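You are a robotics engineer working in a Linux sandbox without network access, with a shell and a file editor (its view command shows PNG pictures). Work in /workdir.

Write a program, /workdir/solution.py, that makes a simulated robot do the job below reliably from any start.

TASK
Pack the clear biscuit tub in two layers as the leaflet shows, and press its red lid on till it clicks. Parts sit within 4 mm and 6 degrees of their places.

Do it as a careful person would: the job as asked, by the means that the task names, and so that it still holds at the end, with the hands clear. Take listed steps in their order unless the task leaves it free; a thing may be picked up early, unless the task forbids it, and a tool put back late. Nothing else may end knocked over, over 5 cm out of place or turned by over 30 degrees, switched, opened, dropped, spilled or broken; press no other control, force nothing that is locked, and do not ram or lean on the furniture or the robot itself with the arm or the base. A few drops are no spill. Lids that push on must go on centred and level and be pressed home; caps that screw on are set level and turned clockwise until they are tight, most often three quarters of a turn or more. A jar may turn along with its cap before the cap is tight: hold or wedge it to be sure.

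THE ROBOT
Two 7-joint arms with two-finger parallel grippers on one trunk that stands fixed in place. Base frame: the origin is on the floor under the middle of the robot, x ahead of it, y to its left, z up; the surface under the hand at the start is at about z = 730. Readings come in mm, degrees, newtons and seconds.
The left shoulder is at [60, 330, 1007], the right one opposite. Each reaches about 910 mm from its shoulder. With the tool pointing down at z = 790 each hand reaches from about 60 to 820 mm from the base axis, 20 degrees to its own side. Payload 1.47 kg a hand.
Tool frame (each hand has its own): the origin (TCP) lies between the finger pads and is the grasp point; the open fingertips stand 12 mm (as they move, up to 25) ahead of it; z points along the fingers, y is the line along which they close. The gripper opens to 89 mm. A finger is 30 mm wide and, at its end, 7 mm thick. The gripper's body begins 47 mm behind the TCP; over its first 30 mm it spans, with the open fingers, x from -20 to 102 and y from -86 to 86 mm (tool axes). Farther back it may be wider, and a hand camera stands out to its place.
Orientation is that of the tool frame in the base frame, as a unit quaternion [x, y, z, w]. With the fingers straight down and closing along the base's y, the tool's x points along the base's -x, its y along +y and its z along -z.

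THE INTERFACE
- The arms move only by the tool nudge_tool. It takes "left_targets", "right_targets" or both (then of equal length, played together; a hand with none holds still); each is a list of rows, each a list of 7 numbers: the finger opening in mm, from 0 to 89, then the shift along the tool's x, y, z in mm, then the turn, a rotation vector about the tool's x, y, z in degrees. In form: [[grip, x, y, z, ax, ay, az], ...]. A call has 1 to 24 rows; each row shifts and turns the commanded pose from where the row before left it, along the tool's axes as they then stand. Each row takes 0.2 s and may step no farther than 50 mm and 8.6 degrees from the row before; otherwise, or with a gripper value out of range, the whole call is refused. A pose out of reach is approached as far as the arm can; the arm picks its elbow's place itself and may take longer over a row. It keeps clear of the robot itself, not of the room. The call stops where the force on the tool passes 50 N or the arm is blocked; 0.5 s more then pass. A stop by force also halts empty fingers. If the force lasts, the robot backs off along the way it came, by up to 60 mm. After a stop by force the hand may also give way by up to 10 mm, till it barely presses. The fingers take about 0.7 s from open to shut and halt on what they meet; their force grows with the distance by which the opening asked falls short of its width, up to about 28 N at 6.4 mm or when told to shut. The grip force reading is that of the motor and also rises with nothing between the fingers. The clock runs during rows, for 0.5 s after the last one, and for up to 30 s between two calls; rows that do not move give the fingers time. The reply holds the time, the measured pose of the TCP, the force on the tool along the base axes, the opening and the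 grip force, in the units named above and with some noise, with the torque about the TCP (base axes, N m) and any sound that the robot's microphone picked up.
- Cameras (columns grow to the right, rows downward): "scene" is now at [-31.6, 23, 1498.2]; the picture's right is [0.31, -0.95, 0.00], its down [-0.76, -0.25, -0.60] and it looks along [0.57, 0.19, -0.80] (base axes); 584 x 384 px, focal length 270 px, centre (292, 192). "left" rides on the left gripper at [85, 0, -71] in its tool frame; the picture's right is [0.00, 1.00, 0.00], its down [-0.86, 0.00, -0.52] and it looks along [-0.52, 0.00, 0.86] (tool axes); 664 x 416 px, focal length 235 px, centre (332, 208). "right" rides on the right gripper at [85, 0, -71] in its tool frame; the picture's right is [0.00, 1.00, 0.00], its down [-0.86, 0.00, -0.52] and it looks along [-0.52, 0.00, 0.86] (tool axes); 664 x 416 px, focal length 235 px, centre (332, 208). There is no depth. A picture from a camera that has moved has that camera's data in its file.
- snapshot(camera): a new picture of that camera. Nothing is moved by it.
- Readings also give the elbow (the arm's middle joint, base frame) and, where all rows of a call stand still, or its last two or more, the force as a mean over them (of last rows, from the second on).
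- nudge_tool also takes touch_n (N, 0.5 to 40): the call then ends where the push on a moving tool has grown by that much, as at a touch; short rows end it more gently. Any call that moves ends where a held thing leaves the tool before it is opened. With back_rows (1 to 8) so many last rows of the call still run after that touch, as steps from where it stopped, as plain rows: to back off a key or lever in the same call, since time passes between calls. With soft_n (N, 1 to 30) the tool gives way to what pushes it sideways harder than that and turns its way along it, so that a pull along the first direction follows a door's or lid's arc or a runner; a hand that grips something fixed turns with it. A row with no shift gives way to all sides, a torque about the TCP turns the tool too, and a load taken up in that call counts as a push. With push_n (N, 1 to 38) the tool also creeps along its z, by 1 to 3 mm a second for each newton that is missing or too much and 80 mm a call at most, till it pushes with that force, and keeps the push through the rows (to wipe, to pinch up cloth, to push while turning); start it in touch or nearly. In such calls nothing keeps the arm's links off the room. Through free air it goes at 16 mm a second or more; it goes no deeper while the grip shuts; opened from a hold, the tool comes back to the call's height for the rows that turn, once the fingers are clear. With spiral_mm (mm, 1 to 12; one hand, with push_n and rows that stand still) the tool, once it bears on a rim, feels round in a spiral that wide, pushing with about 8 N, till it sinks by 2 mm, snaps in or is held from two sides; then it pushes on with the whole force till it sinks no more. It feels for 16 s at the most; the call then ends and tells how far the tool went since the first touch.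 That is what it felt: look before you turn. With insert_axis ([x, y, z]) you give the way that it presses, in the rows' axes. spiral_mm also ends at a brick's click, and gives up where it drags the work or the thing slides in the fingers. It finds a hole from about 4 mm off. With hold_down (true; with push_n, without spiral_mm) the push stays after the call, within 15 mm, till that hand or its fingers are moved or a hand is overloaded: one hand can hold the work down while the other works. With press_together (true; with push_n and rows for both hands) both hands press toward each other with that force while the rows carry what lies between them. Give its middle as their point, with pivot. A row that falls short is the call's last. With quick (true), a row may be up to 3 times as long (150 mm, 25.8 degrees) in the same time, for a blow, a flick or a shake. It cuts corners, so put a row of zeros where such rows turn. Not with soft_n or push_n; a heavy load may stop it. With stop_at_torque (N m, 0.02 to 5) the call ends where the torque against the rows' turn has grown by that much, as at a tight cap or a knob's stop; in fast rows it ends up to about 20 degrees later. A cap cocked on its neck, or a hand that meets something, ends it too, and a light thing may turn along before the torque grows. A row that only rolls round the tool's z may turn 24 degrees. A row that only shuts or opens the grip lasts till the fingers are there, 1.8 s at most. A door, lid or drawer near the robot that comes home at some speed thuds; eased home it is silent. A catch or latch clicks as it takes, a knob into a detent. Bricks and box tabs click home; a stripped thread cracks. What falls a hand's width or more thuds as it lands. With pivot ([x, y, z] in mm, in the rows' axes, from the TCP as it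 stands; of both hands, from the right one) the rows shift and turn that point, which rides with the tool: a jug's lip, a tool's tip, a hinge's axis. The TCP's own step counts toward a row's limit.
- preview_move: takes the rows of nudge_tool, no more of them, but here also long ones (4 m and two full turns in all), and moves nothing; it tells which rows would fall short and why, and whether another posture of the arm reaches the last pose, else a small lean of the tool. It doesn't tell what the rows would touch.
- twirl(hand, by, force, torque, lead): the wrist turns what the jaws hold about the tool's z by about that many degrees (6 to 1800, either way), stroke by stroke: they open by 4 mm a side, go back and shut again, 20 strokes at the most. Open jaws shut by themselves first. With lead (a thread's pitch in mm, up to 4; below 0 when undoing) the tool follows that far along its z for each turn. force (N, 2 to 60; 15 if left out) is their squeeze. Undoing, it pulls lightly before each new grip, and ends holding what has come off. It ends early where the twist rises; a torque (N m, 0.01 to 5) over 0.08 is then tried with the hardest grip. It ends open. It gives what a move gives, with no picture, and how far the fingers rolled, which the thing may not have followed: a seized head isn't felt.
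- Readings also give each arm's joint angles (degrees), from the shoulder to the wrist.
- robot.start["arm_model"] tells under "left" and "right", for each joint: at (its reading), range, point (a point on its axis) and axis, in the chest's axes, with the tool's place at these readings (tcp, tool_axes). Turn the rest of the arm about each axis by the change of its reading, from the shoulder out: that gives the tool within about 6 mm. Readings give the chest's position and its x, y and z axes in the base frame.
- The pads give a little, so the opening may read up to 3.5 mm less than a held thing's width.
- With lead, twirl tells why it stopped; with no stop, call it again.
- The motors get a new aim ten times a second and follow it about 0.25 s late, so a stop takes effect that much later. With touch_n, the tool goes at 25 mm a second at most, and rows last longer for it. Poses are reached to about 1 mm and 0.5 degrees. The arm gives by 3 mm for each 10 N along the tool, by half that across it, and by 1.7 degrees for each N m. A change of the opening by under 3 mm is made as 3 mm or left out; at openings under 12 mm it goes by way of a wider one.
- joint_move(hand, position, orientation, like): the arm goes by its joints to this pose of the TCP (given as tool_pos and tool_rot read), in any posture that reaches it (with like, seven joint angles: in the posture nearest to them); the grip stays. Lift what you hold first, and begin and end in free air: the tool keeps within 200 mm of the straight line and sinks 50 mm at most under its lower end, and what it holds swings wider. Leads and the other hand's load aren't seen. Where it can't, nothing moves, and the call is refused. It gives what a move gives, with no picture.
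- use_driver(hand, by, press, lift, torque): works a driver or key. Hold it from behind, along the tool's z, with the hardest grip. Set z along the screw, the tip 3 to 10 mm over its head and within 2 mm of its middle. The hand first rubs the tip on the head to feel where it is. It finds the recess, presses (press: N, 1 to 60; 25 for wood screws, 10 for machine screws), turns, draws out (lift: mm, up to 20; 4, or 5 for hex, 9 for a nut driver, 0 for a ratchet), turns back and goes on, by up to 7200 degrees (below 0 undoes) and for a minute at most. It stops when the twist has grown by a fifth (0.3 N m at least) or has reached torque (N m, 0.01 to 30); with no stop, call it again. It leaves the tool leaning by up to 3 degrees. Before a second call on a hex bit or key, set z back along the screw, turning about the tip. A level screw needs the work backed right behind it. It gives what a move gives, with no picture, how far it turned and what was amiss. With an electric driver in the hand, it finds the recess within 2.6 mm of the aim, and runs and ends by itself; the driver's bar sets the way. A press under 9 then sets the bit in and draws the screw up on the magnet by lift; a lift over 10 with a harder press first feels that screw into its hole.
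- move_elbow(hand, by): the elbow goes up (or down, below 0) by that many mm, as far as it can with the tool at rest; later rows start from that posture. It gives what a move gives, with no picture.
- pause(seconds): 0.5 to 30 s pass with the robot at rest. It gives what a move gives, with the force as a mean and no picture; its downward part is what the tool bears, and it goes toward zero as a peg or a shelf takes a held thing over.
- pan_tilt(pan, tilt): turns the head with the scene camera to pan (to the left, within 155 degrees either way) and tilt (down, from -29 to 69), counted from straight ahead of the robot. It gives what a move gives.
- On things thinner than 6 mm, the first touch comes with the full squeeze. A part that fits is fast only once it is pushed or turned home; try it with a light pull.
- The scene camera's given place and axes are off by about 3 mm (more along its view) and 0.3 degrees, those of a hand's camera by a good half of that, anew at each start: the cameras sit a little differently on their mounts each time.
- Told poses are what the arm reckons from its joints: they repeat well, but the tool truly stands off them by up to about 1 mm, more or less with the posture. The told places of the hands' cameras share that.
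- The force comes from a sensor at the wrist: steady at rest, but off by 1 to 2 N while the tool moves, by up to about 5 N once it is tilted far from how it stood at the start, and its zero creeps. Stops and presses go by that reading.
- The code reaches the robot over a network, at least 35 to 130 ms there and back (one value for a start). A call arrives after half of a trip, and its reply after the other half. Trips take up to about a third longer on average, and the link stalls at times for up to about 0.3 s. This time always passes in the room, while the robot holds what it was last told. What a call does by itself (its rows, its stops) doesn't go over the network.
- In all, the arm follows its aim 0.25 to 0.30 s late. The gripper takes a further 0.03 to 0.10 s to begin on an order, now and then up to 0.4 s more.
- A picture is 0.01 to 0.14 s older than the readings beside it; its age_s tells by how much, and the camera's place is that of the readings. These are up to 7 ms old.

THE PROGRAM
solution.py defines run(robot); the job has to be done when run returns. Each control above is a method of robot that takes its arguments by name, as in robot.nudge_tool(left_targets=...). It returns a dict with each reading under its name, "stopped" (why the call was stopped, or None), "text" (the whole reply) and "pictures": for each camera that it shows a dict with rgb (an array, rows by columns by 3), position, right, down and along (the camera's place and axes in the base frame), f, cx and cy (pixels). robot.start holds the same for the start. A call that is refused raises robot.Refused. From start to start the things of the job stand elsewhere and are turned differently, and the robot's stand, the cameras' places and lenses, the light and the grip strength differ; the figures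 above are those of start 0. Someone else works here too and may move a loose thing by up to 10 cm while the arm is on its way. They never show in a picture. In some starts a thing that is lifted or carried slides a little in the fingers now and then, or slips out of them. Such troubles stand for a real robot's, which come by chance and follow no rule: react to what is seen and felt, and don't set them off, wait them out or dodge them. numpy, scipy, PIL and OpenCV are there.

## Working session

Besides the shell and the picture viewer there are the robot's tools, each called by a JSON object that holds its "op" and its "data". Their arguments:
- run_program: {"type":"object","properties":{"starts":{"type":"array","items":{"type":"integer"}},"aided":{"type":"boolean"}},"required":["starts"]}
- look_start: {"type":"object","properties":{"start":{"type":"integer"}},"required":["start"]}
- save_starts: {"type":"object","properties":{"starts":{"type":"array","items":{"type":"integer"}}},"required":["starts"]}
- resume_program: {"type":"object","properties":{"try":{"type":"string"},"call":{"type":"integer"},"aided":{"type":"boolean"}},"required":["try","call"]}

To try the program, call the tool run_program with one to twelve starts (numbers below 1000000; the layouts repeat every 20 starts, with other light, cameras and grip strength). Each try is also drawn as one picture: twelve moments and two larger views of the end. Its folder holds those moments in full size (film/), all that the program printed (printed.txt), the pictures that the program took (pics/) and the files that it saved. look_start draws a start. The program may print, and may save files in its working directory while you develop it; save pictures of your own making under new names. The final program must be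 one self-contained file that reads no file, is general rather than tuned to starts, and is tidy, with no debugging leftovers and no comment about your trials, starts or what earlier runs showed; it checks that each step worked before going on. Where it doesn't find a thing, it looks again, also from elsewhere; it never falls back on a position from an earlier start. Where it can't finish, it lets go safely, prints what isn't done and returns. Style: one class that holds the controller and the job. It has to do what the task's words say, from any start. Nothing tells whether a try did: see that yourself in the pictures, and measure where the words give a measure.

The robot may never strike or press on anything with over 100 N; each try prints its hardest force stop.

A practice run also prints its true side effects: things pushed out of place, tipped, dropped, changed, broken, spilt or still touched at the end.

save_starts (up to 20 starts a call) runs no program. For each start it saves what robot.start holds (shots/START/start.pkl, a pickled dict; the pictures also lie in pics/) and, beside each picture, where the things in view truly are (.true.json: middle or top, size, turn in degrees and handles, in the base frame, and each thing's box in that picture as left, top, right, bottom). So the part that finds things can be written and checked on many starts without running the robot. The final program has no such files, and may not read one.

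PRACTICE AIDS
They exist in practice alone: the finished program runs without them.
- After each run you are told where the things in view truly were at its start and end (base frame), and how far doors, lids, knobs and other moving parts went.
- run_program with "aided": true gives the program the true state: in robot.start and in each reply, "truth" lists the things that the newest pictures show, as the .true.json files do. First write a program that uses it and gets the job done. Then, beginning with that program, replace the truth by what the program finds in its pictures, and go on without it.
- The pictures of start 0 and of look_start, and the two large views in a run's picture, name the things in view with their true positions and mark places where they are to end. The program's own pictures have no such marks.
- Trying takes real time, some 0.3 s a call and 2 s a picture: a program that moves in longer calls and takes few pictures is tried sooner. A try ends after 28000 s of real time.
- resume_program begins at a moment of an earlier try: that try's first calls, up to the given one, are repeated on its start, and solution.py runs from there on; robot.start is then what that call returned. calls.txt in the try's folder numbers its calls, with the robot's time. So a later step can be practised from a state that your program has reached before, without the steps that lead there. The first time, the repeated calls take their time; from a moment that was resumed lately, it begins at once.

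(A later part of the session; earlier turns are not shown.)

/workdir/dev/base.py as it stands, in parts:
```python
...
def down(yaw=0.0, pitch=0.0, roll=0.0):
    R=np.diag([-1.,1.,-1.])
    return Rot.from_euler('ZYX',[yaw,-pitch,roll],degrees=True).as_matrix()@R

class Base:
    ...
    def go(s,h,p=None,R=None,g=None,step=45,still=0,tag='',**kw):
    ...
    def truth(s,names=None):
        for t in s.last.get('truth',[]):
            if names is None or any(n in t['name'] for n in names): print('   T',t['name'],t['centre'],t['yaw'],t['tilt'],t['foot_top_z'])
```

View /tmp/a.png

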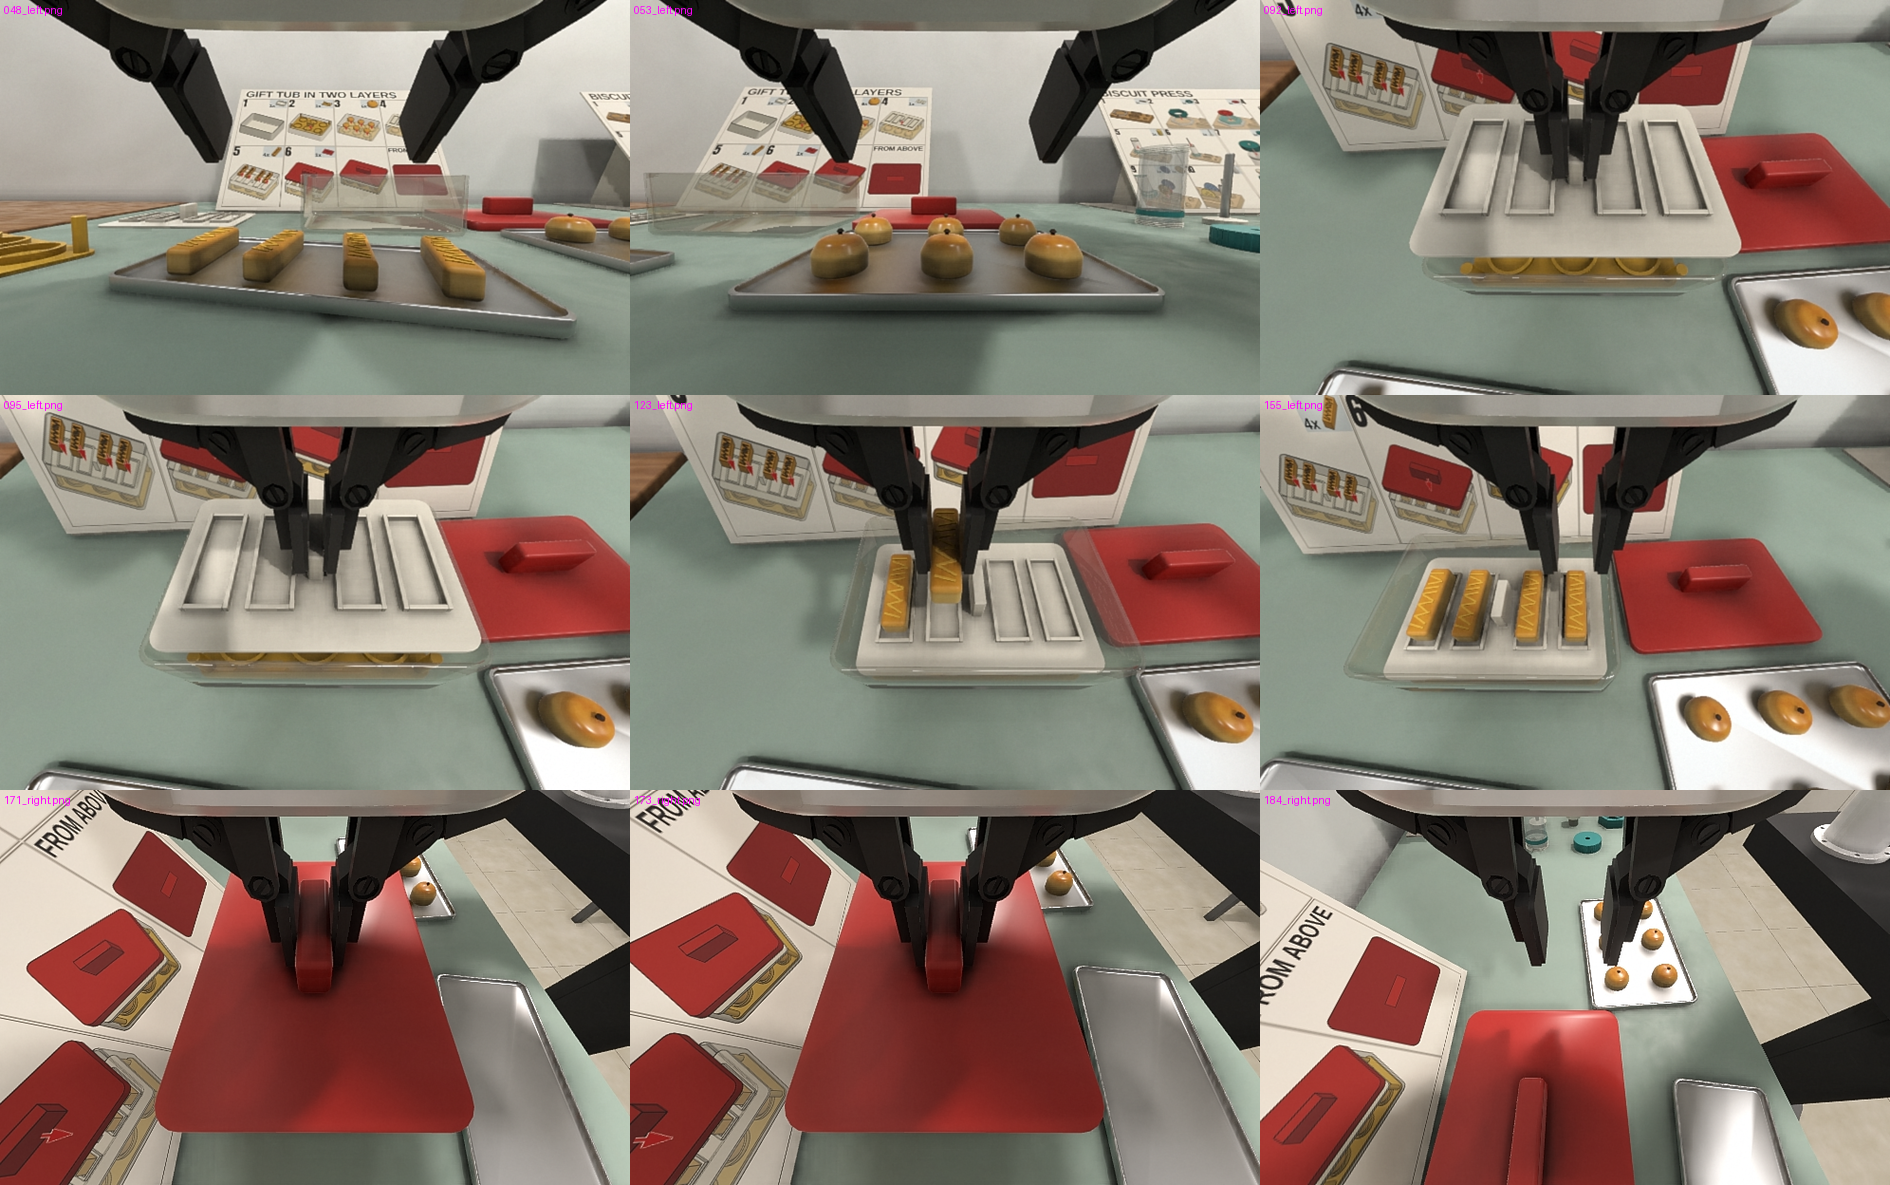

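```bash
cd /workdir; cat dev/base.py > solution.py; cat >> solution.py <<'E'
def run(robot):
    b=Base(robot); H='right'; b.grip[H]=0
    T=np.array([633,88.]); z=767.6
    for off in ((0,1.5),(0,2.5),(0,4),(0,-1.5),(0,-2.5),(1.5,0),(2.5,0),(-1.5,0),(-2.5,0)):
        b.go(H,[*(T+off),z+67],down(-94))
        r=b.go(H,[*(T+off),z+50],step=0.8,touch_n=2,tag='lid%s'%(off,)); print(r['right_moment']); b.truth(['biscuit tub','tub lid'])
        b.go(H,[*(T+off),z+67])
    b.go(H,[*T,z+67]); b.go(H,[*T,z+50],step=0.8,touch_n=2,tag='lid'); b.truth(['tub'])
    b.go(H,g=30,still=5,tag='open'); b.go(H,[*T,z+100],tag='up'); b.go(H,g=0,still=5,tag='shut'); b.go(H,[*T,z+83])
    b.go(H,[*T,z+70],step=0.8,touch_n=2,tag='on'); b.truth(['tub'])
    for f in (4,8,12,18,26,35):
        r=b.go(H,still=5,push_n=f,tag='push%d'%f); b.truth(['tub lid'])
        b.go(H,still=2,tag='wait')
    b.go(H,[*T,z+100],tag='up');b.go(H,g=30,still=3,tag='open'); b.go(H,[*T,z+57]); b.go(H,g=0,still=3,tag='shut')
    b.go(H,[*T,z+67],step=0.5,touch_n=6,tag='pull');b.truth(['tub'])
    b.go(H,[*T,z+55],step=0.7,touch_n=3,tag='down');b.truth(['tub'])
    b.go(H,g=30,still=3,tag='open')
E
```

```text
(no output)
```

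{"op": "resume_program", "data": {"try": "007_start0", "call": 143, "aided": true}}

```text
start 0: the program ran to its end; ended at 320 s after 53 calls; force stops 1, the hardest at 50 N; side effects: none; picture: runs/008_start0/film.png
truly, at the start (base frame, mm): biscuit tub middle [633.0, 88.0, 761.0], turned -94.0 degrees; well insert middle [490.0, 411.0, 744.0], turned 70.0 degrees; ribbed insert middle [660.0, 334.0, 741.0], turned -90.0 degrees; pineapple biscuit middle [545.0, -61.0, 745.0], turned 90.0 degrees; pineapple biscuit middle [546.0, -120.0, 745.0], turned 130.0 degrees; pineapple biscuit middle [546.0, -179.0, 745.0], turned 170.0 degrees; pineapple biscuit middle [487.0, -61.0, 745.0], turned -150.0 degrees; pineapple biscuit middle [487.0, -120.0, 745.0], turned -110.0 degrees; pineapple biscuit middle [487.0, -179.0, 745.0], turned -70.0 degrees; cheese stick middle [496.0, 229.0, 741.0], turned -95.0 degrees; cheese stick middle [488.0, 183.0, 741.0], turned -104.0 degrees; cheese stick middle [480.0, 136.0, 741.0], turned -97.0 degrees; cheese stick middle [472.0, 90.0, 741.0], turned -106.0 degrees; tub lid middle [660.0, -105.0, 747.0], turned -90.0 degrees; cheese stick sheet middle [484.0, 159.0, 734.0], turned -100.0 degrees; biscuit sheet middle [516.0, -120.0, 734.0], turned -90.0 degrees
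truly, at the end (base frame, mm): biscuit tub middle [633.0, 86.0, 761.0], turned -94.0 degrees; well insert middle [634.0, 87.0, 748.0], turned 86.0 degrees; ribbed insert middle [633.0, 87.0, 774.0], turned -94.0 degrees; pineapple biscuit middle [545.0, -61.0, 745.0], turned 90.0 degrees; pineapple biscuit middle [546.0, -120.0, 745.0], turned 130.0 degrees; pineapple biscuit middle [546.0, -179.0, 745.0], turned 170.0 degrees; pineapple biscuit middle [487.0, -61.0, 745.0], turned -150.0 degrees; pineapple biscuit middle [487.0, -120.0, 745.0], turned -110.0 degrees; pineapple biscuit middle [487.0, -179.0, 745.0], turned -70.0 degrees; cheese stick middle [639.0, 143.0, 773.0], turned -94.0 degrees; cheese stick middle [636.0, 110.0, 773.0], turned -94.0 degrees; cheese stick middle [632.0, 66.0, 773.0], turned -94.0 degrees; cheese stick middle [630.0, 30.0, 773.0], turned -94.0 degrees; tub lid middle [634.0, 86.0, 803.0], turned -94.0 degrees; cheese stick sheet middle [484.0, 159.0, 734.0], turned -100.0 degrees; leaflet middle [829.0, 120.0, 863.0], turned -90.0 degrees
id [633.0, 89.0, 805.0] -94.0 3 [784.0, 827.0]
wait r t 292.5 to [633.   88.  848.5] err [ 0.6  1.3 -0.4] [-0.2 -0.3 -0.1] F [-1.1, -0.8, 12.4] open 0.0 22.0 J7 -60.9  
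push18 r t 294.4 to [633.   88.  848.5] err [ 0.7  1.4 -0.5] [-0.2 -0.5 -0.2] F [-3.4, -1.1, 18.6] open 0.0 21.8 J7 -61.0  
   T tub lid [634.0, 89.0, 805.0] -94.0 3 [784.0, 827.0]
wait r t 295.7 to [633.   88.  848.5] err [ 0.8  1.5 -0.5] [-0.  -0.5 -0.1] F [-3.0, -1.0, 18.5] open 0.0 21.9 J7 -61.0  
push26 r t 297.6 to [633.   88.  848.5] err [ 1.   1.9 -0.8] [-0.3 -0.7 -0.1] F [-5.6, -3.0, 26.0] open 0.0 21.9 J7 -60.9  
   T tub lid [634.0, 90.0, 805.0] -94.0 3 [784.0, 827.0]
wait r t 299.0 to [633.   88.  848.5] err [ 1.1  2.2 -0.8] [-0.1 -0.7 -0.1] F [-5.2, -2.6, 25.8] open 0.0 22.2 J7 -60.9  
push35 r t 300.9 to [633.   88.  848.5] err [ 1.5  2.5 -0.9] [-0.3 -1.  -0.1] F [-7.3, -4.4, 35.5] open 0.0 22.0 J7 -60.8  
   T tub lid [635.0, 90.0, 805.0] -94.0 3 [783.0, 827.0]
wait r t 302.2 to [633.   88.  848.5] err [ 1.6  2.8 -0.8] [-0.3 -1.  -0.1] F [-6.6, -4.0, 35.2] open 0.0 22.0 J7 -60.8  
up r t 303.2 to [633.   88.  867.6] err [  1.5   2.6 -19.6] [ 0.2 -0.7  0. ] F [1.1, 2.4, 12.0] open 0.0 21.7 J7 -61.0  
open r t 305.5 to [633.   88.  867.6] err [  1.2   2.7 -19.3] [ 0.1 -0.7  0. ] F [-0.3, 0.3, 0.4] open 30.0 0.1 J7 -60.9  
 r t 306.6 to [633.   88.  824.6] err [ 1.4  2.3 -0.2] [-0.1 -0.1  0.1] F [-1.6, 0.9, 3.6] open 30.0 0.1 J7 -61.1 stopped in row 1 (right hand): the force on the tool passed its limit  {'stops so far': '1, the hardest at 50 N'}
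shut r t 308.6 to [634.4  90.3 824.4] err [-0.3 -0.5  0.6] [ 0.   0.2 -0. ] F [-0.6, 0.8, 3.4] open 16.1 27.5 J7 -61.2  {'stops so far': '1, the hardest at 50 N'}
pull r t 313.7 to [633.   88.  834.6] err [-0.2  0.1 -0.4] [0. 0. 0.] F [0.3, 0.3, -0.7] open 16.1 27.8 J7 -61.5  {'stops so far': '1, the hardest at 50 N'}
   T biscuit tub [634.0, 86.0, 761.0] -94.0 0 [730.0, 792.0]
   T tub lid [633.0, 88.0, 815.0] -94.0 3 [793.0, 836.0]
down r t 317.8 to [633.   88.  822.6] err [ 0.1 -0.2  2.5] [ 0.3 -0.  -0.1] F [0.1, 0.2, 0.7] open 16.1 27.8 J7 -62.1 stopped in row 17 (right hand): the force on the tool changed by as mu {'stops so far': '1, the hardest at 50 N'}
   T biscuit tub [633.0, 86.0, 761.0] -94.0 0 [730.0, 792.0]
   T tub lid [633.0, 88.0, 806.0] -94.0 2 [784.0, 827.0]
open r t 319.5 to [633.   88.  825.1] err [ 0.  -0.1  0. ] [-0.1 -0.2 -0.1] F [-0.1, 0.3, 0.3] open 30.0 0.0 J7 -61.7  {'stops so far': '1, the hardest at 50 N'}
```

```bash
cd /workdir; ls runs; grep -v "^ [lr] t" runs/008*/printed.txt | sed 's/stopped in row \([0-9]*\) ([a-z ]*): the force on the tool changed by as mu[ch]*/TOUCH\1/' | cut -c1-220
```

```text
002_start0
003_start0
004_start0
005_start0
006_start0
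007_start0
008_start0
lid(0, 1.5) r t 231.6 to [633.   89.5 817.6] err [ 0.3  0.9 12.5] [ 0.   0.2 -0.3] F [0.4, 0.4, -0.2] open 16.1 27.7 J7 -62.0 TOUCH8 
[-0.1, 0.02, 0.0]
   T biscuit tub [632.0, 87.0, 761.0] -94.0 0 [730.0, 792.0]
   T tub lid [633.0, 90.0, 810.0] -94.0 0 [792.0, 828.0]
lid(0, 2.5) r t 236.0 to [633.   90.5 817.6] err [ 0.   0.9 12.1] [ 0.   0.2 -0.3] F [0.2, 0.4, 0.7] open 16.1 27.9 J7 -61.8 TOUCH10 
[-0.15, -0.02, 0.01]
   T biscuit tub [632.0, 87.0, 761.0] -94.0 0 [730.0, 792.0]
   T tub lid [633.0, 91.0, 809.0] -94.0 0 [791.0, 827.0]
lid(0, 4) r t 240.5 to [633.   92.  817.6] err [ 0.4  0.4 11.8] [-0.2  0.  -0.5] F [0.2, 0.6, 0.5] open 16.1 27.9 J7 -61.2 TOUCH10 
[-0.16, -0.01, 0.0]
   T biscuit tub [632.0, 87.0, 761.0] -94.0 0 [730.0, 792.0]
   T tub lid [633.0, 92.0, 809.0] -94.0 0 [791.0, 827.0]
lid(0, -1.5) r t 246.3 to [633.   86.5 817.6] err [-0.1  0.6  5.8] [ 0.   0.2 -0.3] F [-0.3, 0.4, 0.2] open 16.1 27.9 J7 -62.8 TOUCH16 
[-0.01, 0.01, 0.01]
   T biscuit tub [633.0, 87.0, 761.0] -94.0 0 [730.0, 792.0]
   T tub lid [633.0, 87.0, 803.0] -94.0 0 [785.0, 821.0]
lid(0, -2.5) r t 252.3 to [633.   85.5 817.6] err [0.7 0.5 5.8] [ 0.   0.2 -0.5] F [-0.4, 0.0, 0.4] open 16.1 27.7 J7 -62.8 TOUCH18 
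[0.03, 0.02, -0.01]
   T biscuit tub [633.0, 86.0, 761.0] -94.0 0 [730.0, 792.0]
   T tub lid [634.0, 86.0, 803.0] -94.0 0 [785.0, 821.0]
lid(1.5, 0) r t 257.0 to [634.5  88.  817.6] err [-0.5  0.7 11.6] [-0.3  0.  -0.3] F [0.6, 0.4, 0.9] open 16.1 27.7 J7 -61.7 TOUCH11 
[-0.17, 0.0, 0.05]
   T biscuit tub [633.0, 85.0, 761.0] -94.0 0 [730.0, 792.0]
   T tub lid [634.0, 88.0, 809.0] -94.0 0 [790.0, 827.0]
lid(2.5, 0) r t 261.2 to [635.5  88.  817.6] err [ 0.3  1.2 12.3] [ 0.   0.2 -0.5] F [0.0, 0.4, 0.3] open 16.1 28.3 J7 -61.3 TOUCH8 
[-0.05, 0.02, 0.0]
   T biscuit tub [633.0, 85.0, 761.0] -94.0 0 [730.0, 792.0]
   T tub lid [636.0, 89.0, 810.0] -94.0 0 [792.0, 828.0]
lid(-1.5, 0) r t 265.6 to [631.5  88.  817.6] err [ 0.2  0.6 11.7] [-0.2  0.  -0.3] F [0.0, 0.5, 0.1] open 16.1 27.2 J7 -62.0 TOUCH9 
[-0.11, -0.02, 0.0]
   T biscuit tub [633.0, 85.0, 761.0] -94.0 0 [730.0, 792.0]
   T tub lid [632.0, 89.0, 809.0] -94.0 0 [791.0, 827.0]
lid(-2.5, 0) r t 270.2 to [630.5  88.  817.6] err [ 0.9  0.8 11.6] [-0.2  0.  -0.5] F [0.5, 0.1, 0.4] open 16.1 27.9 J7 -61.9 TOUCH10 
[-0.08, -0.07, -0.02]
   T biscuit tub [633.0, 85.0, 761.0] -94.0 0 [730.0, 792.0]
   T tub lid [631.0, 89.0, 809.0] -94.0 0 [791.0, 827.0]
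lid r t 274.9 to [633.   88.  817.6] err [ 0.   0.4 11.5] [-0.3  0.  -0.3] F [0.3, 0.1, 0.9] open 16.1 27.9 J7 -61.6 TOUCH11 
   T biscuit tub [633.0, 85.0, 761.0] -94.0 0 [730.0, 792.0]
   T tub lid [633.0, 88.0, 809.0] -94.0 0 [790.0, 827.0]
open r t 277.0 to [633.   88.  829.1] err [0.1 0.4 0.1] [-0.3  0.  -0.5] F [0.2, 0.1, 0.3] open 30.0 0.1 J7 -61.6  
up r t 278.0 to [633.   88.  867.6] err [0.4 0.6 1.2] [-0.2 -0.1 -0.3] F [0.0, -0.1, 0.8] open 30.0 0.1 J7 -59.8  
shut r t 280.2 to [633.   88.  867.6] err [0.  0.4 0. ] [-0.2  0.  -0.3] F [0.0, 0.4, 0.3] open 0.0 21.5 J7 -59.9  
on r t 282.9 to [633.   88.  837.6] err [ 0.2  0.6 10.9] [-0.3  0.  -0.3] F [-0.6, 0.5, 0.9] open 0.0 21.8 J7 -60.7 TOUCH5 
   T biscuit tub [633.0, 85.0, 761.0] -94.0 0 [730.0, 792.0]
   T tub lid [633.0, 89.0, 806.0] -94.0 2 [785.0, 827.0]
push4 r t 284.8 to [633.   88.  848.5] err [ 0.3  0.7 -0.1] [-0.3 -0.2 -0.3] F [-0.9, 0.1, 4.4] open 0.0 22.1 J7 -60.7  
   T tub lid [633.0, 89.0, 806.0] -94.0 2 [784.0, 827.0]
wait r t 286.1 to [633.   88.  848.5] err [ 0.3  0.7 -0.1] [-0.3 -0.2 -0.3] F [-0.9, 0.1, 4.5] open 0.0 22.0 J7 -60.7  
push8 r t 288.0 to [633.   88.  848.5] err [ 0.4  0.9 -0.2] [-0.3 -0.3 -0.3] F [-2.0, -0.7, 8.0] open 0.0 22.4 J7 -60.6  
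   T tub lid [633.0, 89.0, 806.0] -94.0 3 [784.0, 827.0]
wait r t 289.3 to [633.   88.  848.5] err [ 0.4  1.  -0.2] [-0.3 -0.3 -0.3] F [-1.6, -0.6, 8.0] open 0.0 22.1 J7 -60.6  
push12 r t 291.2 to [633.   88.  848.5] err [ 0.6  1.2 -0.4] [-0.2 -0.3 -0.1] F [-1.2, -0.9, 12.6] open 0.0 22.2 J7 -60.9  
   T tub lid [633.0, 89.0, 805.0] -94.0 3 [784.0, 827.0]
wait r t 292.5 to [633.   88.  848.5] err [ 0.6  1.3 -0.4] [-0.2 -0.3 -0.1] F [-1.1, -0.8, 12.4] open 0.0 22.0 J7 -60.9  
push18 r t 294.4 to [633.   88.  848.5] err [ 0.7  1.4 -0.5] [-0.2 -0.5 -0.2] F [-3.4, -1.1, 18.6] open 0.0 21.8 J7 -61.0  
   T tub lid [634.0, 89.0, 805.0] -94.0 3 [784.0, 827.0]
wait r t 295.7 to [633.   88.  848.5] err [ 0.8  1.5 -0.5] [-0.  -0.5 -0.1] F [-3.0, -1.0, 18.5] open 0.0 21.9 J7 -61.0  
push26 r t 297.6 to [633.   88.  848.5] err [ 1.   1.9 -0.8] [-0.3 -0.7 -0.1] F [-5.6, -3.0, 26.0] open 0.0 21.9 J7 -60.9  
   T tub lid [634.0, 90.0, 805.0] -94.0 3 [784.0, 827.0]
wait r t 299.0 to [633.   88.  848.5] err [ 1.1  2.2 -0.8] [-0.1 -0.7 -0.1] F [-5.2, -2.6, 25.8] open 0.0 22.2 J7 -60.9  
push35 r t 300.9 to [633.   88.  848.5] err [ 1.5  2.5 -0.9] [-0.3 -1.  -0.1] F [-7.3, -4.4, 35.5] open 0.0 22.0 J7 -60.8  
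   T tub lid [635.0, 90.0, 805.0] -94.0 3 [783.0, 827.0]
wait r t 302.2 to [633.   88.  848.5] err [ 1.6  2.8 -0.8] [-0.3 -1.  -0.1] F [-6.6, -4.0, 35.2] open 0.0 22.0 J7 -60.8  
up r t 303.2 to [633.   88.  867.6] err [  1.5   2.6 -19.6] [ 0.2 -0.7  0. ] F [1.1, 2.4, 12.0] open 0.0 21.7 J7 -61.0  
open r t 305.5 to [633.   88.  867.6] err [  1.2   2.7 -19.3] [ 0.1 -0.7  0. ] F [-0.3, 0.3, 0.4] open 30.0 0.1 J7 -60.9  
shut r t 308.6 to [634.4  90.3 824.4] err [-0.3 -0.5  0.6] [ 0.   0.2 -0. ] F [-0.6, 0.8, 3.4] open 16.1 27.5 J7 -61.2  {'stops so far': '1, the hardest at 50 N'}
pull r t 313.7 to [633.   88.  834.6] err [-0.2  0.1 -0.4] [0. 0. 0.] F [0.3, 0.3, -0.7] open 16.1 27.8 J7 -61.5  {'stops so far': '1, the hardest at 50 N'}
   T biscuit tub [634.0, 86.0, 761.0] -94.0 0 [730.0, 792.0]
   T tub lid [633.0, 88.0, 815.0] -94.0 3 [793.0, 836.0]
down r t 317.8 to [633.   88.  822.6] err [ 0.1 -0.2  2.5] [ 0.3 -0.  -0.1] F [0.1, 0.2, 0.7] open 16.1 27.8 J7 -62.1 TOUCH17 {'stops so far': '1, the hardest at 50 N'}
   T biscuit tub [633.0, 86.0, 761.0] -94.0 0 [730.0, 792.0]
   T tub lid [633.0, 88.0, 806.0] -94.0 2 [784.0, 827.0]
open r t 319.5 to [633.   88.  825.1] err [ 0.  -0.1  0. ] [-0.1 -0.2 -0.1] F [-0.1, 0.3, 0.3] open 30.0 0.0 J7 -61.7  {'stops so far': '1, the hardest at 50 N'}
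```

```bash
cd /workdir; cat dev/base.py > solution.py; cat >> solution.py <<'E'
def run(robot):
    b=Base(robot); H='right'; b.grip[H]=0
    T=np.array([632.7,86.8]); z=767.6
    b.go(H,[*T,z+67],down(-94)); b.go(H,[*T,z+50],step=0.8,touch_n=1.5,tag='lid'); b.truth(['tub'])
    b.go(H,still=10,tag='wait')
    b.go(H,g=30,still=5,tag='open'); b.go(H,[*T,z+100],tag='up'); b.go(H,g=0,still=5,tag='shut'); b.go(H,[*T,z+83])
    b.go(H,[*T,z+70],step=0.8,touch_n=2,tag='on'); b.truth(['tub lid'])
    for f in (4,8,12,18,26):
        r=b.go(H,b.cmd[H][0]-[0,0,14],step=0.6,touch_n=f,tag='push%d'%f); b.truth(['tub lid'])
        b.go(H,still=2,tag='wait'); b.go(H,b.cmd[H][0]+[0,0,2],still=3,tag='off')
    b.go(H,[*T,z+100],tag='up');b.go(H,g=30,still=3,tag='open'); b.go(H,[*T,z+58],step=4,touch_n=3); b.go(H,g=0,still=3,tag='shut')
    b.go(H,[*T,z+67],step=0.5,touch_n=6,tag='pull');b.truth(['tub'])
    b.go(H,[*T,z+55],step=0.7,touch_n=3,tag='down');b.truth(['tub'])
    b.go(H,g=30,still=3,tag='open')
E
```

```text
(no output)
```

{"op": "resume_program", "data": {"try": "007_start0", "call": 143, "aided": true}}

```text
start 0: the program ran to its end; ended at 300 s after 30 calls; force stops 0; side effects: none; picture: runs/009_start0/film.png
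truly, at the start (base frame, mm): biscuit tub middle [633.0, 88.0, 761.0], turned -94.0 degrees; well insert middle [490.0, 411.0, 744.0], turned 70.0 degrees; ribbed insert middle [660.0, 334.0, 741.0], turned -90.0 degrees; pineapple biscuit middle [545.0, -61.0, 745.0], turned 90.0 degrees; pineapple biscuit middle [546.0, -120.0, 745.0], turned 130.0 degrees; pineapple biscuit middle [546.0, -179.0, 745.0], turned 170.0 degrees; pineapple biscuit middle [487.0, -61.0, 745.0], turned -150.0 degrees; pineapple biscuit middle [487.0, -120.0, 745.0], turned -110.0 degrees; pineapple biscuit middle [487.0, -179.0, 745.0], turned -70.0 degrees; cheese stick middle [496.0, 229.0, 741.0], turned -95.0 degrees; cheese stick middle [488.0, 183.0, 741.0], turned -104.0 degrees; cheese stick middle [480.0, 136.0, 741.0], turned -97.0 degrees; cheese stick middle [472.0, 90.0, 741.0], turned -106.0 degrees; tub lid middle [660.0, -105.0, 747.0], turned -90.0 degrees; cheese stick sheet middle [484.0, 159.0, 734.0], turned -100.0 degrees; biscuit sheet middle [516.0, -120.0, 734.0], turned -90.0 degrees
truly, at the end (base frame, mm): biscuit tub middle [633.0, 88.0, 761.0], turned -94.0 degrees; well insert middle [634.0, 89.0, 748.0], turned 86.0 degrees; ribbed insert middle [633.0, 89.0, 774.0], turned -94.0 degrees; pineapple biscuit middle [545.0, -61.0, 745.0], turned 90.0 degrees; pineapple biscuit middle [546.0, -120.0, 745.0], turned 130.0 degrees; pineapple biscuit middle [546.0, -179.0, 745.0], turned 170.0 degrees; pineapple biscuit middle [487.0, -61.0, 745.0], turned -150.0 degrees; pineapple biscuit middle [487.0, -120.0, 745.0], turned -110.0 degrees; cheese stick middle [639.0, 145.0, 773.0], turned -94.0 degrees; cheese stick middle [635.0, 112.0, 773.0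], turned -94.0 degrees; cheese stick middle [632.0, 68.0, 773.0], turned -94.0 degrees; cheese stick middle [630.0, 32.0, 773.0], turned -94.0 degrees; tub lid middle [633.0, 88.0, 803.0], turned -94.0 degrees; cheese stick sheet middle [484.0, 159.0, 734.0], turned -100.0 degrees; leaflet middle [829.0, 120.0, 863.0], turned -90.0 degrees; biscuit sheet middle [516.0, -120.0, 734.0], turned -90.0 degrees
, 0.4] open 0.0 21.8 J7 -61.9  
push12 r t 262.3 to [632.7  86.8 832.9] err [ 0.3  0.5 11.8] [ 0.2 -0.  -0.3] F [0.0, -0.3, 0.9] open 0.0 22.2 J7 -61.9 stopped in row 20 (right hand): the force on the tool changed by as mu 
   T tub lid [633.0, 88.0, 803.0] -94.0 0 [785.0, 820.0]
wait r t 263.6 to [632.7  86.8 844.7] err [0.3 0.6 0. ] [ 0.2 -0.  -0.3] F [0.0, -0.2, 0.5] open 0.0 21.8 J7 -61.9  
off r t 265.1 to [632.7  86.8 846.7] err [0.3 0.5 0.4] [ 0.2 -0.  -0.3] F [0.2, 0.3, 0.3] open 0.0 21.6 J7 -61.9  
push18 r t 270.7 to [632.7  86.8 832.7] err [ 0.4  1.  12. ] [ 0.1 -0.6 -0.3] F [-2.4, -2.3, 16.0] open 0.0 21.9 J7 -62.1  
   T tub lid [634.0, 88.0, 803.0] -94.0 0 [785.0, 820.0]
wait r t 272.0 to [632.7  86.8 832.7] err [ 0.5  1.1 12. ] [ 0.1 -0.6 -0.2] F [-2.2, -2.1, 15.8] open 0.0 22.0 J7 -62.1  
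off r t 273.5 to [632.7  86.8 834.7] err [ 0.6  1.1 10. ] [ 0.1 -0.6 -0.2] F [-1.8, -1.8, 14.8] open 0.0 21.8 J7 -62.0  
push26 r t 279.0 to [632.7  86.8 820.7] err [ 1.2  1.6 23.8] [ 0.1 -1.  -0.1] F [-6.4, -4.7, 31.7] open 0.0 21.9 J7 -62.1  
   T tub lid [635.0, 89.0, 803.0] -94.0 0 [785.0, 820.0]
wait r t 280.4 to [632.7  86.8 820.7] err [ 1.4  1.7 23.8] [ 0.1 -1.  -0.1] F [-6.4, -4.9, 31.6] open 0.0 22.2 J7 -62.1  
off r t 281.9 to [632.7  86.8 822.7] err [ 1.6  1.9 21.8] [ 0.2 -0.9 -0.1] F [-5.1, -3.6, 29.1] open 0.0 21.7 J7 -62.1  
up r t 282.8 to [632.7  86.8 867.6] err [ 0.2  0.6 -2.1] [ 0.   0.  -0.3] F [-0.2, 0.5, -0.7] open 0.0 22.1 J7 -60.7  
open r t 284.6 to [632.7  86.8 867.6] err [ 0.1  0.2 -1.1] [ 0.1  0.4 -0.3] F [-0.4, 0.4, 0.0] open 30.0 0.1 J7 -60.4  
 r t 287.5 to [632.7  86.8 825.6] err [-0.3  0.9 -0.5] [ 0.1  0.4 -0.3] F [0.1, 0.4, 0.3] open 30.0 0.1 J7 -61.7  
shut r t 289.4 to [632.7  86.8 825.6] err [-0.1  0.5 -0.6] [ 0.   0.3 -0.3] F [0.0, -0.1, 0.5] open 16.1 27.6 J7 -61.7  
pull r t 293.7 to [632.7  86.8 834.6] err [ 0.1  0.7 -1.3] [-0.1  0.4 -0.3] F [-0.2, 0.1, -3.5] open 16.1 27.5 J7 -61.4  
   T biscuit tub [632.0, 88.0, 769.0] -94.0 0 [738.0, 801.0]
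   T tub lid [633.0, 88.0, 811.0] -94.0 0 [794.0, 829.0]
down r t 297.8 to [632.7  86.8 822.6] err [0.3 0.4 2.3] [ 0.   0.3 -0.3] F [-0.4, 0.2, -1.9] open 16.1 27.9 J7 -61.7 stopped in row 17 (right hand): the force on the tool changed by as mu 
   T biscuit tub [633.0, 88.0, 761.0] -94.0 0 [730.0, 792.0]
   T tub lid [633.0, 88.0, 803.0] -94.0 0 [785.0, 820.0]
open r t 299.5 to [632.7  86.8 824.9] err [0.3 0.4 0. ] [ 0.   0.3 -0.3] F [-0.4, 0.2, 0.1] open 30.0 0.1 J7 -61.7
```

```bash
cd /workdir; grep -v "^ [lr] t" runs/009*/printed.txt | sed 's/stopped in row \([0-9]*\) ([a-z ]*): the force on the tool changed by as mu[ch]*/TOUCH\1/' | cut -c1-200 | head -28
```

```text
lid r t 233.2 to [632.7  86.8 817.6] err [-0.2  0.6  6.2] [ 0.1  0.2 -0.3] F [-0.2, 0.0, 0.3] open 16.1 28.2 J7 -63.0 TOUCH16 
   T biscuit tub [632.0, 87.0, 761.0] -94.0 0 [730.0, 792.0]
   T tub lid [633.0, 87.0, 803.0] -94.0 0 [785.0, 821.0]
wait r t 236.1 to [632.7  86.8 823.8] err [-0.2  0.6  0. ] [ 0.1  0.2 -0.3] F [0.0, 0.4, 0.2] open 16.1 28.2 J7 -63.0  
open r t 238.2 to [632.7  86.8 823.8] err [-0.2  0.6  0. ] [ 0.1  0.2 -0.3] F [0.3, 0.7, 0.3] open 30.0 0.1 J7 -63.0  
up r t 239.9 to [632.7  86.8 867.6] err [-0.2  1.1 -1.9] [ 0.1  0.2 -0.3] F [0.1, 0.4, 0.3] open 30.0 0.0 J7 -61.1  
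shut r t 243.1 to [632.7  86.8 867.6] err [-0.1  0.2 -0.6] [ 0.2  0.3 -0.3] F [0.1, 0.2, -0.1] open 0.0 21.6 J7 -61.2  
on r t 246.6 to [632.7  86.8 837.6] err [0.  0.6 7.3] [ 0.2  0.3 -0.3] F [-0.1, 0.2, 0.5] open 0.0 21.6 J7 -62.0 TOUCH10 
   T tub lid [633.0, 87.0, 803.0] -94.0 0 [785.0, 820.0]
push4 r t 248.5 to [632.7  86.8 830.9] err [ 0.   0.5 14. ] [ 0.2  0.3 -0.3] F [0.2, 0.3, 1.0] open 0.0 21.9 J7 -62.0 TOUCH6 
   T tub lid [633.0, 87.0, 803.0] -94.0 0 [785.0, 820.0]
wait r t 249.8 to [632.7  86.8 844.9] err [0.  0.5 0. ] [ 0.1  0.2 -0.3] F [-0.1, 0.2, 0.5] open 0.0 21.5 J7 -62.0  
off r t 251.3 to [632.7  86.8 846.9] err [0.2 0.5 0. ] [ 0.1  0.2 -0.3] F [0.1, 0.5, 0.3] open 0.0 21.8 J7 -61.9  {'heard': 'snap'}
push8 r t 254.9 to [632.7  86.8 832.9] err [ 0.1  0.2 12. ] [ 0.2  0.3 -0.3] F [-0.2, -0.1, 0.7] open 0.0 21.8 J7 -61.9 TOUCH14 
   T tub lid [633.0, 87.0, 803.0] -94.0 0 [785.0, 820.0]
wait r t 256.2 to [632.7  86.8 844.9] err [0.2 0.2 0. ] [ 0.2  0.3 -0.3] F [-0.2, 0.1, 0.3] open 0.0 21.4 J7 -61.9  
off r t 257.7 to [632.7  86.8 846.9] err [0.1 0.4 0. ] [ 0.1  0.2 -0.3] F [0.1, 0.2, 0.4] open 0.0 21.8 J7 -61.9  
push12 r t 262.3 to [632.7  86.8 832.9] err [ 0.3  0.5 11.8] [ 0.2 -0.  -0.3] F [0.0, -0.3, 0.9] open 0.0 22.2 J7 -61.9 TOUCH20 
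   T tub lid [633.0, 88.0, 803.0] -94.0 0 [785.0, 820.0]
wait r t 263.6 to [632.7  86.8 844.7] err [0.3 0.6 0. ] [ 0.2 -0.  -0.3] F [0.0, -0.2, 0.5] open 0.0 21.8 J7 -61.9  
off r t 265.1 to [632.7  86.8 846.7] err [0.3 0.5 0.4] [ 0.2 -0.  -0.3] F [0.2, 0.3, 0.3] open 0.0 21.6 J7 -61.9  
push18 r t 270.7 to [632.7  86.8 832.7] err [ 0.4  1.  12. ] [ 0.1 -0.6 -0.3] F [-2.4, -2.3, 16.0] open 0.0 21.9 J7 -62.1  
   T tub lid [634.0, 88.0, 803.0] -94.0 0 [785.0, 820.0]
wait r t 272.0 to [632.7  86.8 832.7] err [ 0.5  1.1 12. ] [ 0.1 -0.6 -0.2] F [-2.2, -2.1, 15.8] open 0.0 22.0 J7 -62.1  
off r t 273.5 to [632.7  86.8 834.7] err [ 0.6  1.1 10. ] [ 0.1 -0.6 -0.2] F [-1.8, -1.8, 14.8] open 0.0 21.8 J7 -62.0  
push26 r t 279.0 to [632.7  86.8 820.7] err [ 1.2  1.6 23.8] [ 0.1 -1.  -0.1] F [-6.4, -4.7, 31.7] open 0.0 21.9 J7 -62.1  
   T tub lid [635.0, 89.0, 803.0] -94.0 0 [785.0, 820.0]
wait r t 280.4 to [632.7  86.8 820.7] err [ 1.4  1.7 23.8] [ 0.1 -1.  -0.1] F [-6.4, -4.9, 31.6] open 0.0 22.2 J7 -62.1  
```

```bash
cd /workdir; cat dev/base.py > solution.py; cat >> solution.py <<'E'
def run(robot):
    import builtins,json
    b=Base(robot); L='left'; Rr='right'
    T={}
    def upd():
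        for t in b.last.get('truth',[]): T.setdefault(t['name'],[]); 
        for n in {t['name'] for t in b.last.get('truth',[])}: T[n]=[t for t in b.last['truth'] if t['name']==n]
    upd()
    out=[]
    def snap(h,tag):
        p=b.snap(h); out.append(dict(tag=tag,hand=h,pic=p,truth=b.last['truth'],pos=b.last[h+'_tool_pos'],rot=b.last[h+'_tool_rot'],opening=b.last[h+'_opening'])); upd()
    def xy(n): return np.mean([t['centre'][:2] for t in T[n]],0)
    def yaw(n): return (T[n][0]['yaw'])%180-90
    def lean(h,p,yw):
        S=np.array([60,330 if h==L else -330,1007.])
        for k in (0,5,-5,10,-10,15,-15,20,-20,25,-25,30,-30):
            R=down(yw,k); v=p-247*R[:,2]-S; a=v@R[:,2]; d=np.hypot(a,np.linalg.norm(v-a*R[:,2])-76)
            if d<635: return R
        return None
    def view(h,p,yw,tag):
        p=np.array(p,float); R=lean(h,p,yw)
        if R is None: return
        b.go(h,p,R); snap(h,tag)
    b.go(Rr,[500,-200,1000],down(0,-8)); b.go(L,[500,260,1000],down(0,-8))
    snap(L,'survey'); snap(Rr,'survey')
    view(Rr,[*xy('pineapple biscuit'),850],0,'biscuits')
    view(Rr,[*xy('tub lid'),850],0,'lid0')
    view(Rr,[*xy('tub lid'),850],-90,'lid90')
    view(Rr,[*xy('biscuit tub'),870],-90+yaw('biscuit tub'),'tubR')
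    b.go(Rr,[450,-330,950],down(-45))
    view(L,[*xy('ribbed insert'),840],5,'ribbed')
    view(L,[*xy('cheese stick'),840],0,'sticks')
    view(L,[*xy('well insert'),840],20,'well0')
    view(L,[*xy('well insert'),840],110,'well1')
    view(L,[*xy('well insert'),840],190,'well2')
    b.go(L,[*xy('well insert'),870],down(110))
    view(L,[*xy('biscuit tub'),870],90+yaw('biscuit tub'),'tub90')
    view(L,[*xy('biscuit tub'),870],yaw('biscuit tub'),'tub0')
    pickle.dump(out,open('views.pkl','wb'))
    import sys; print('\n'*3000)
E
```

```text
(no output)
```

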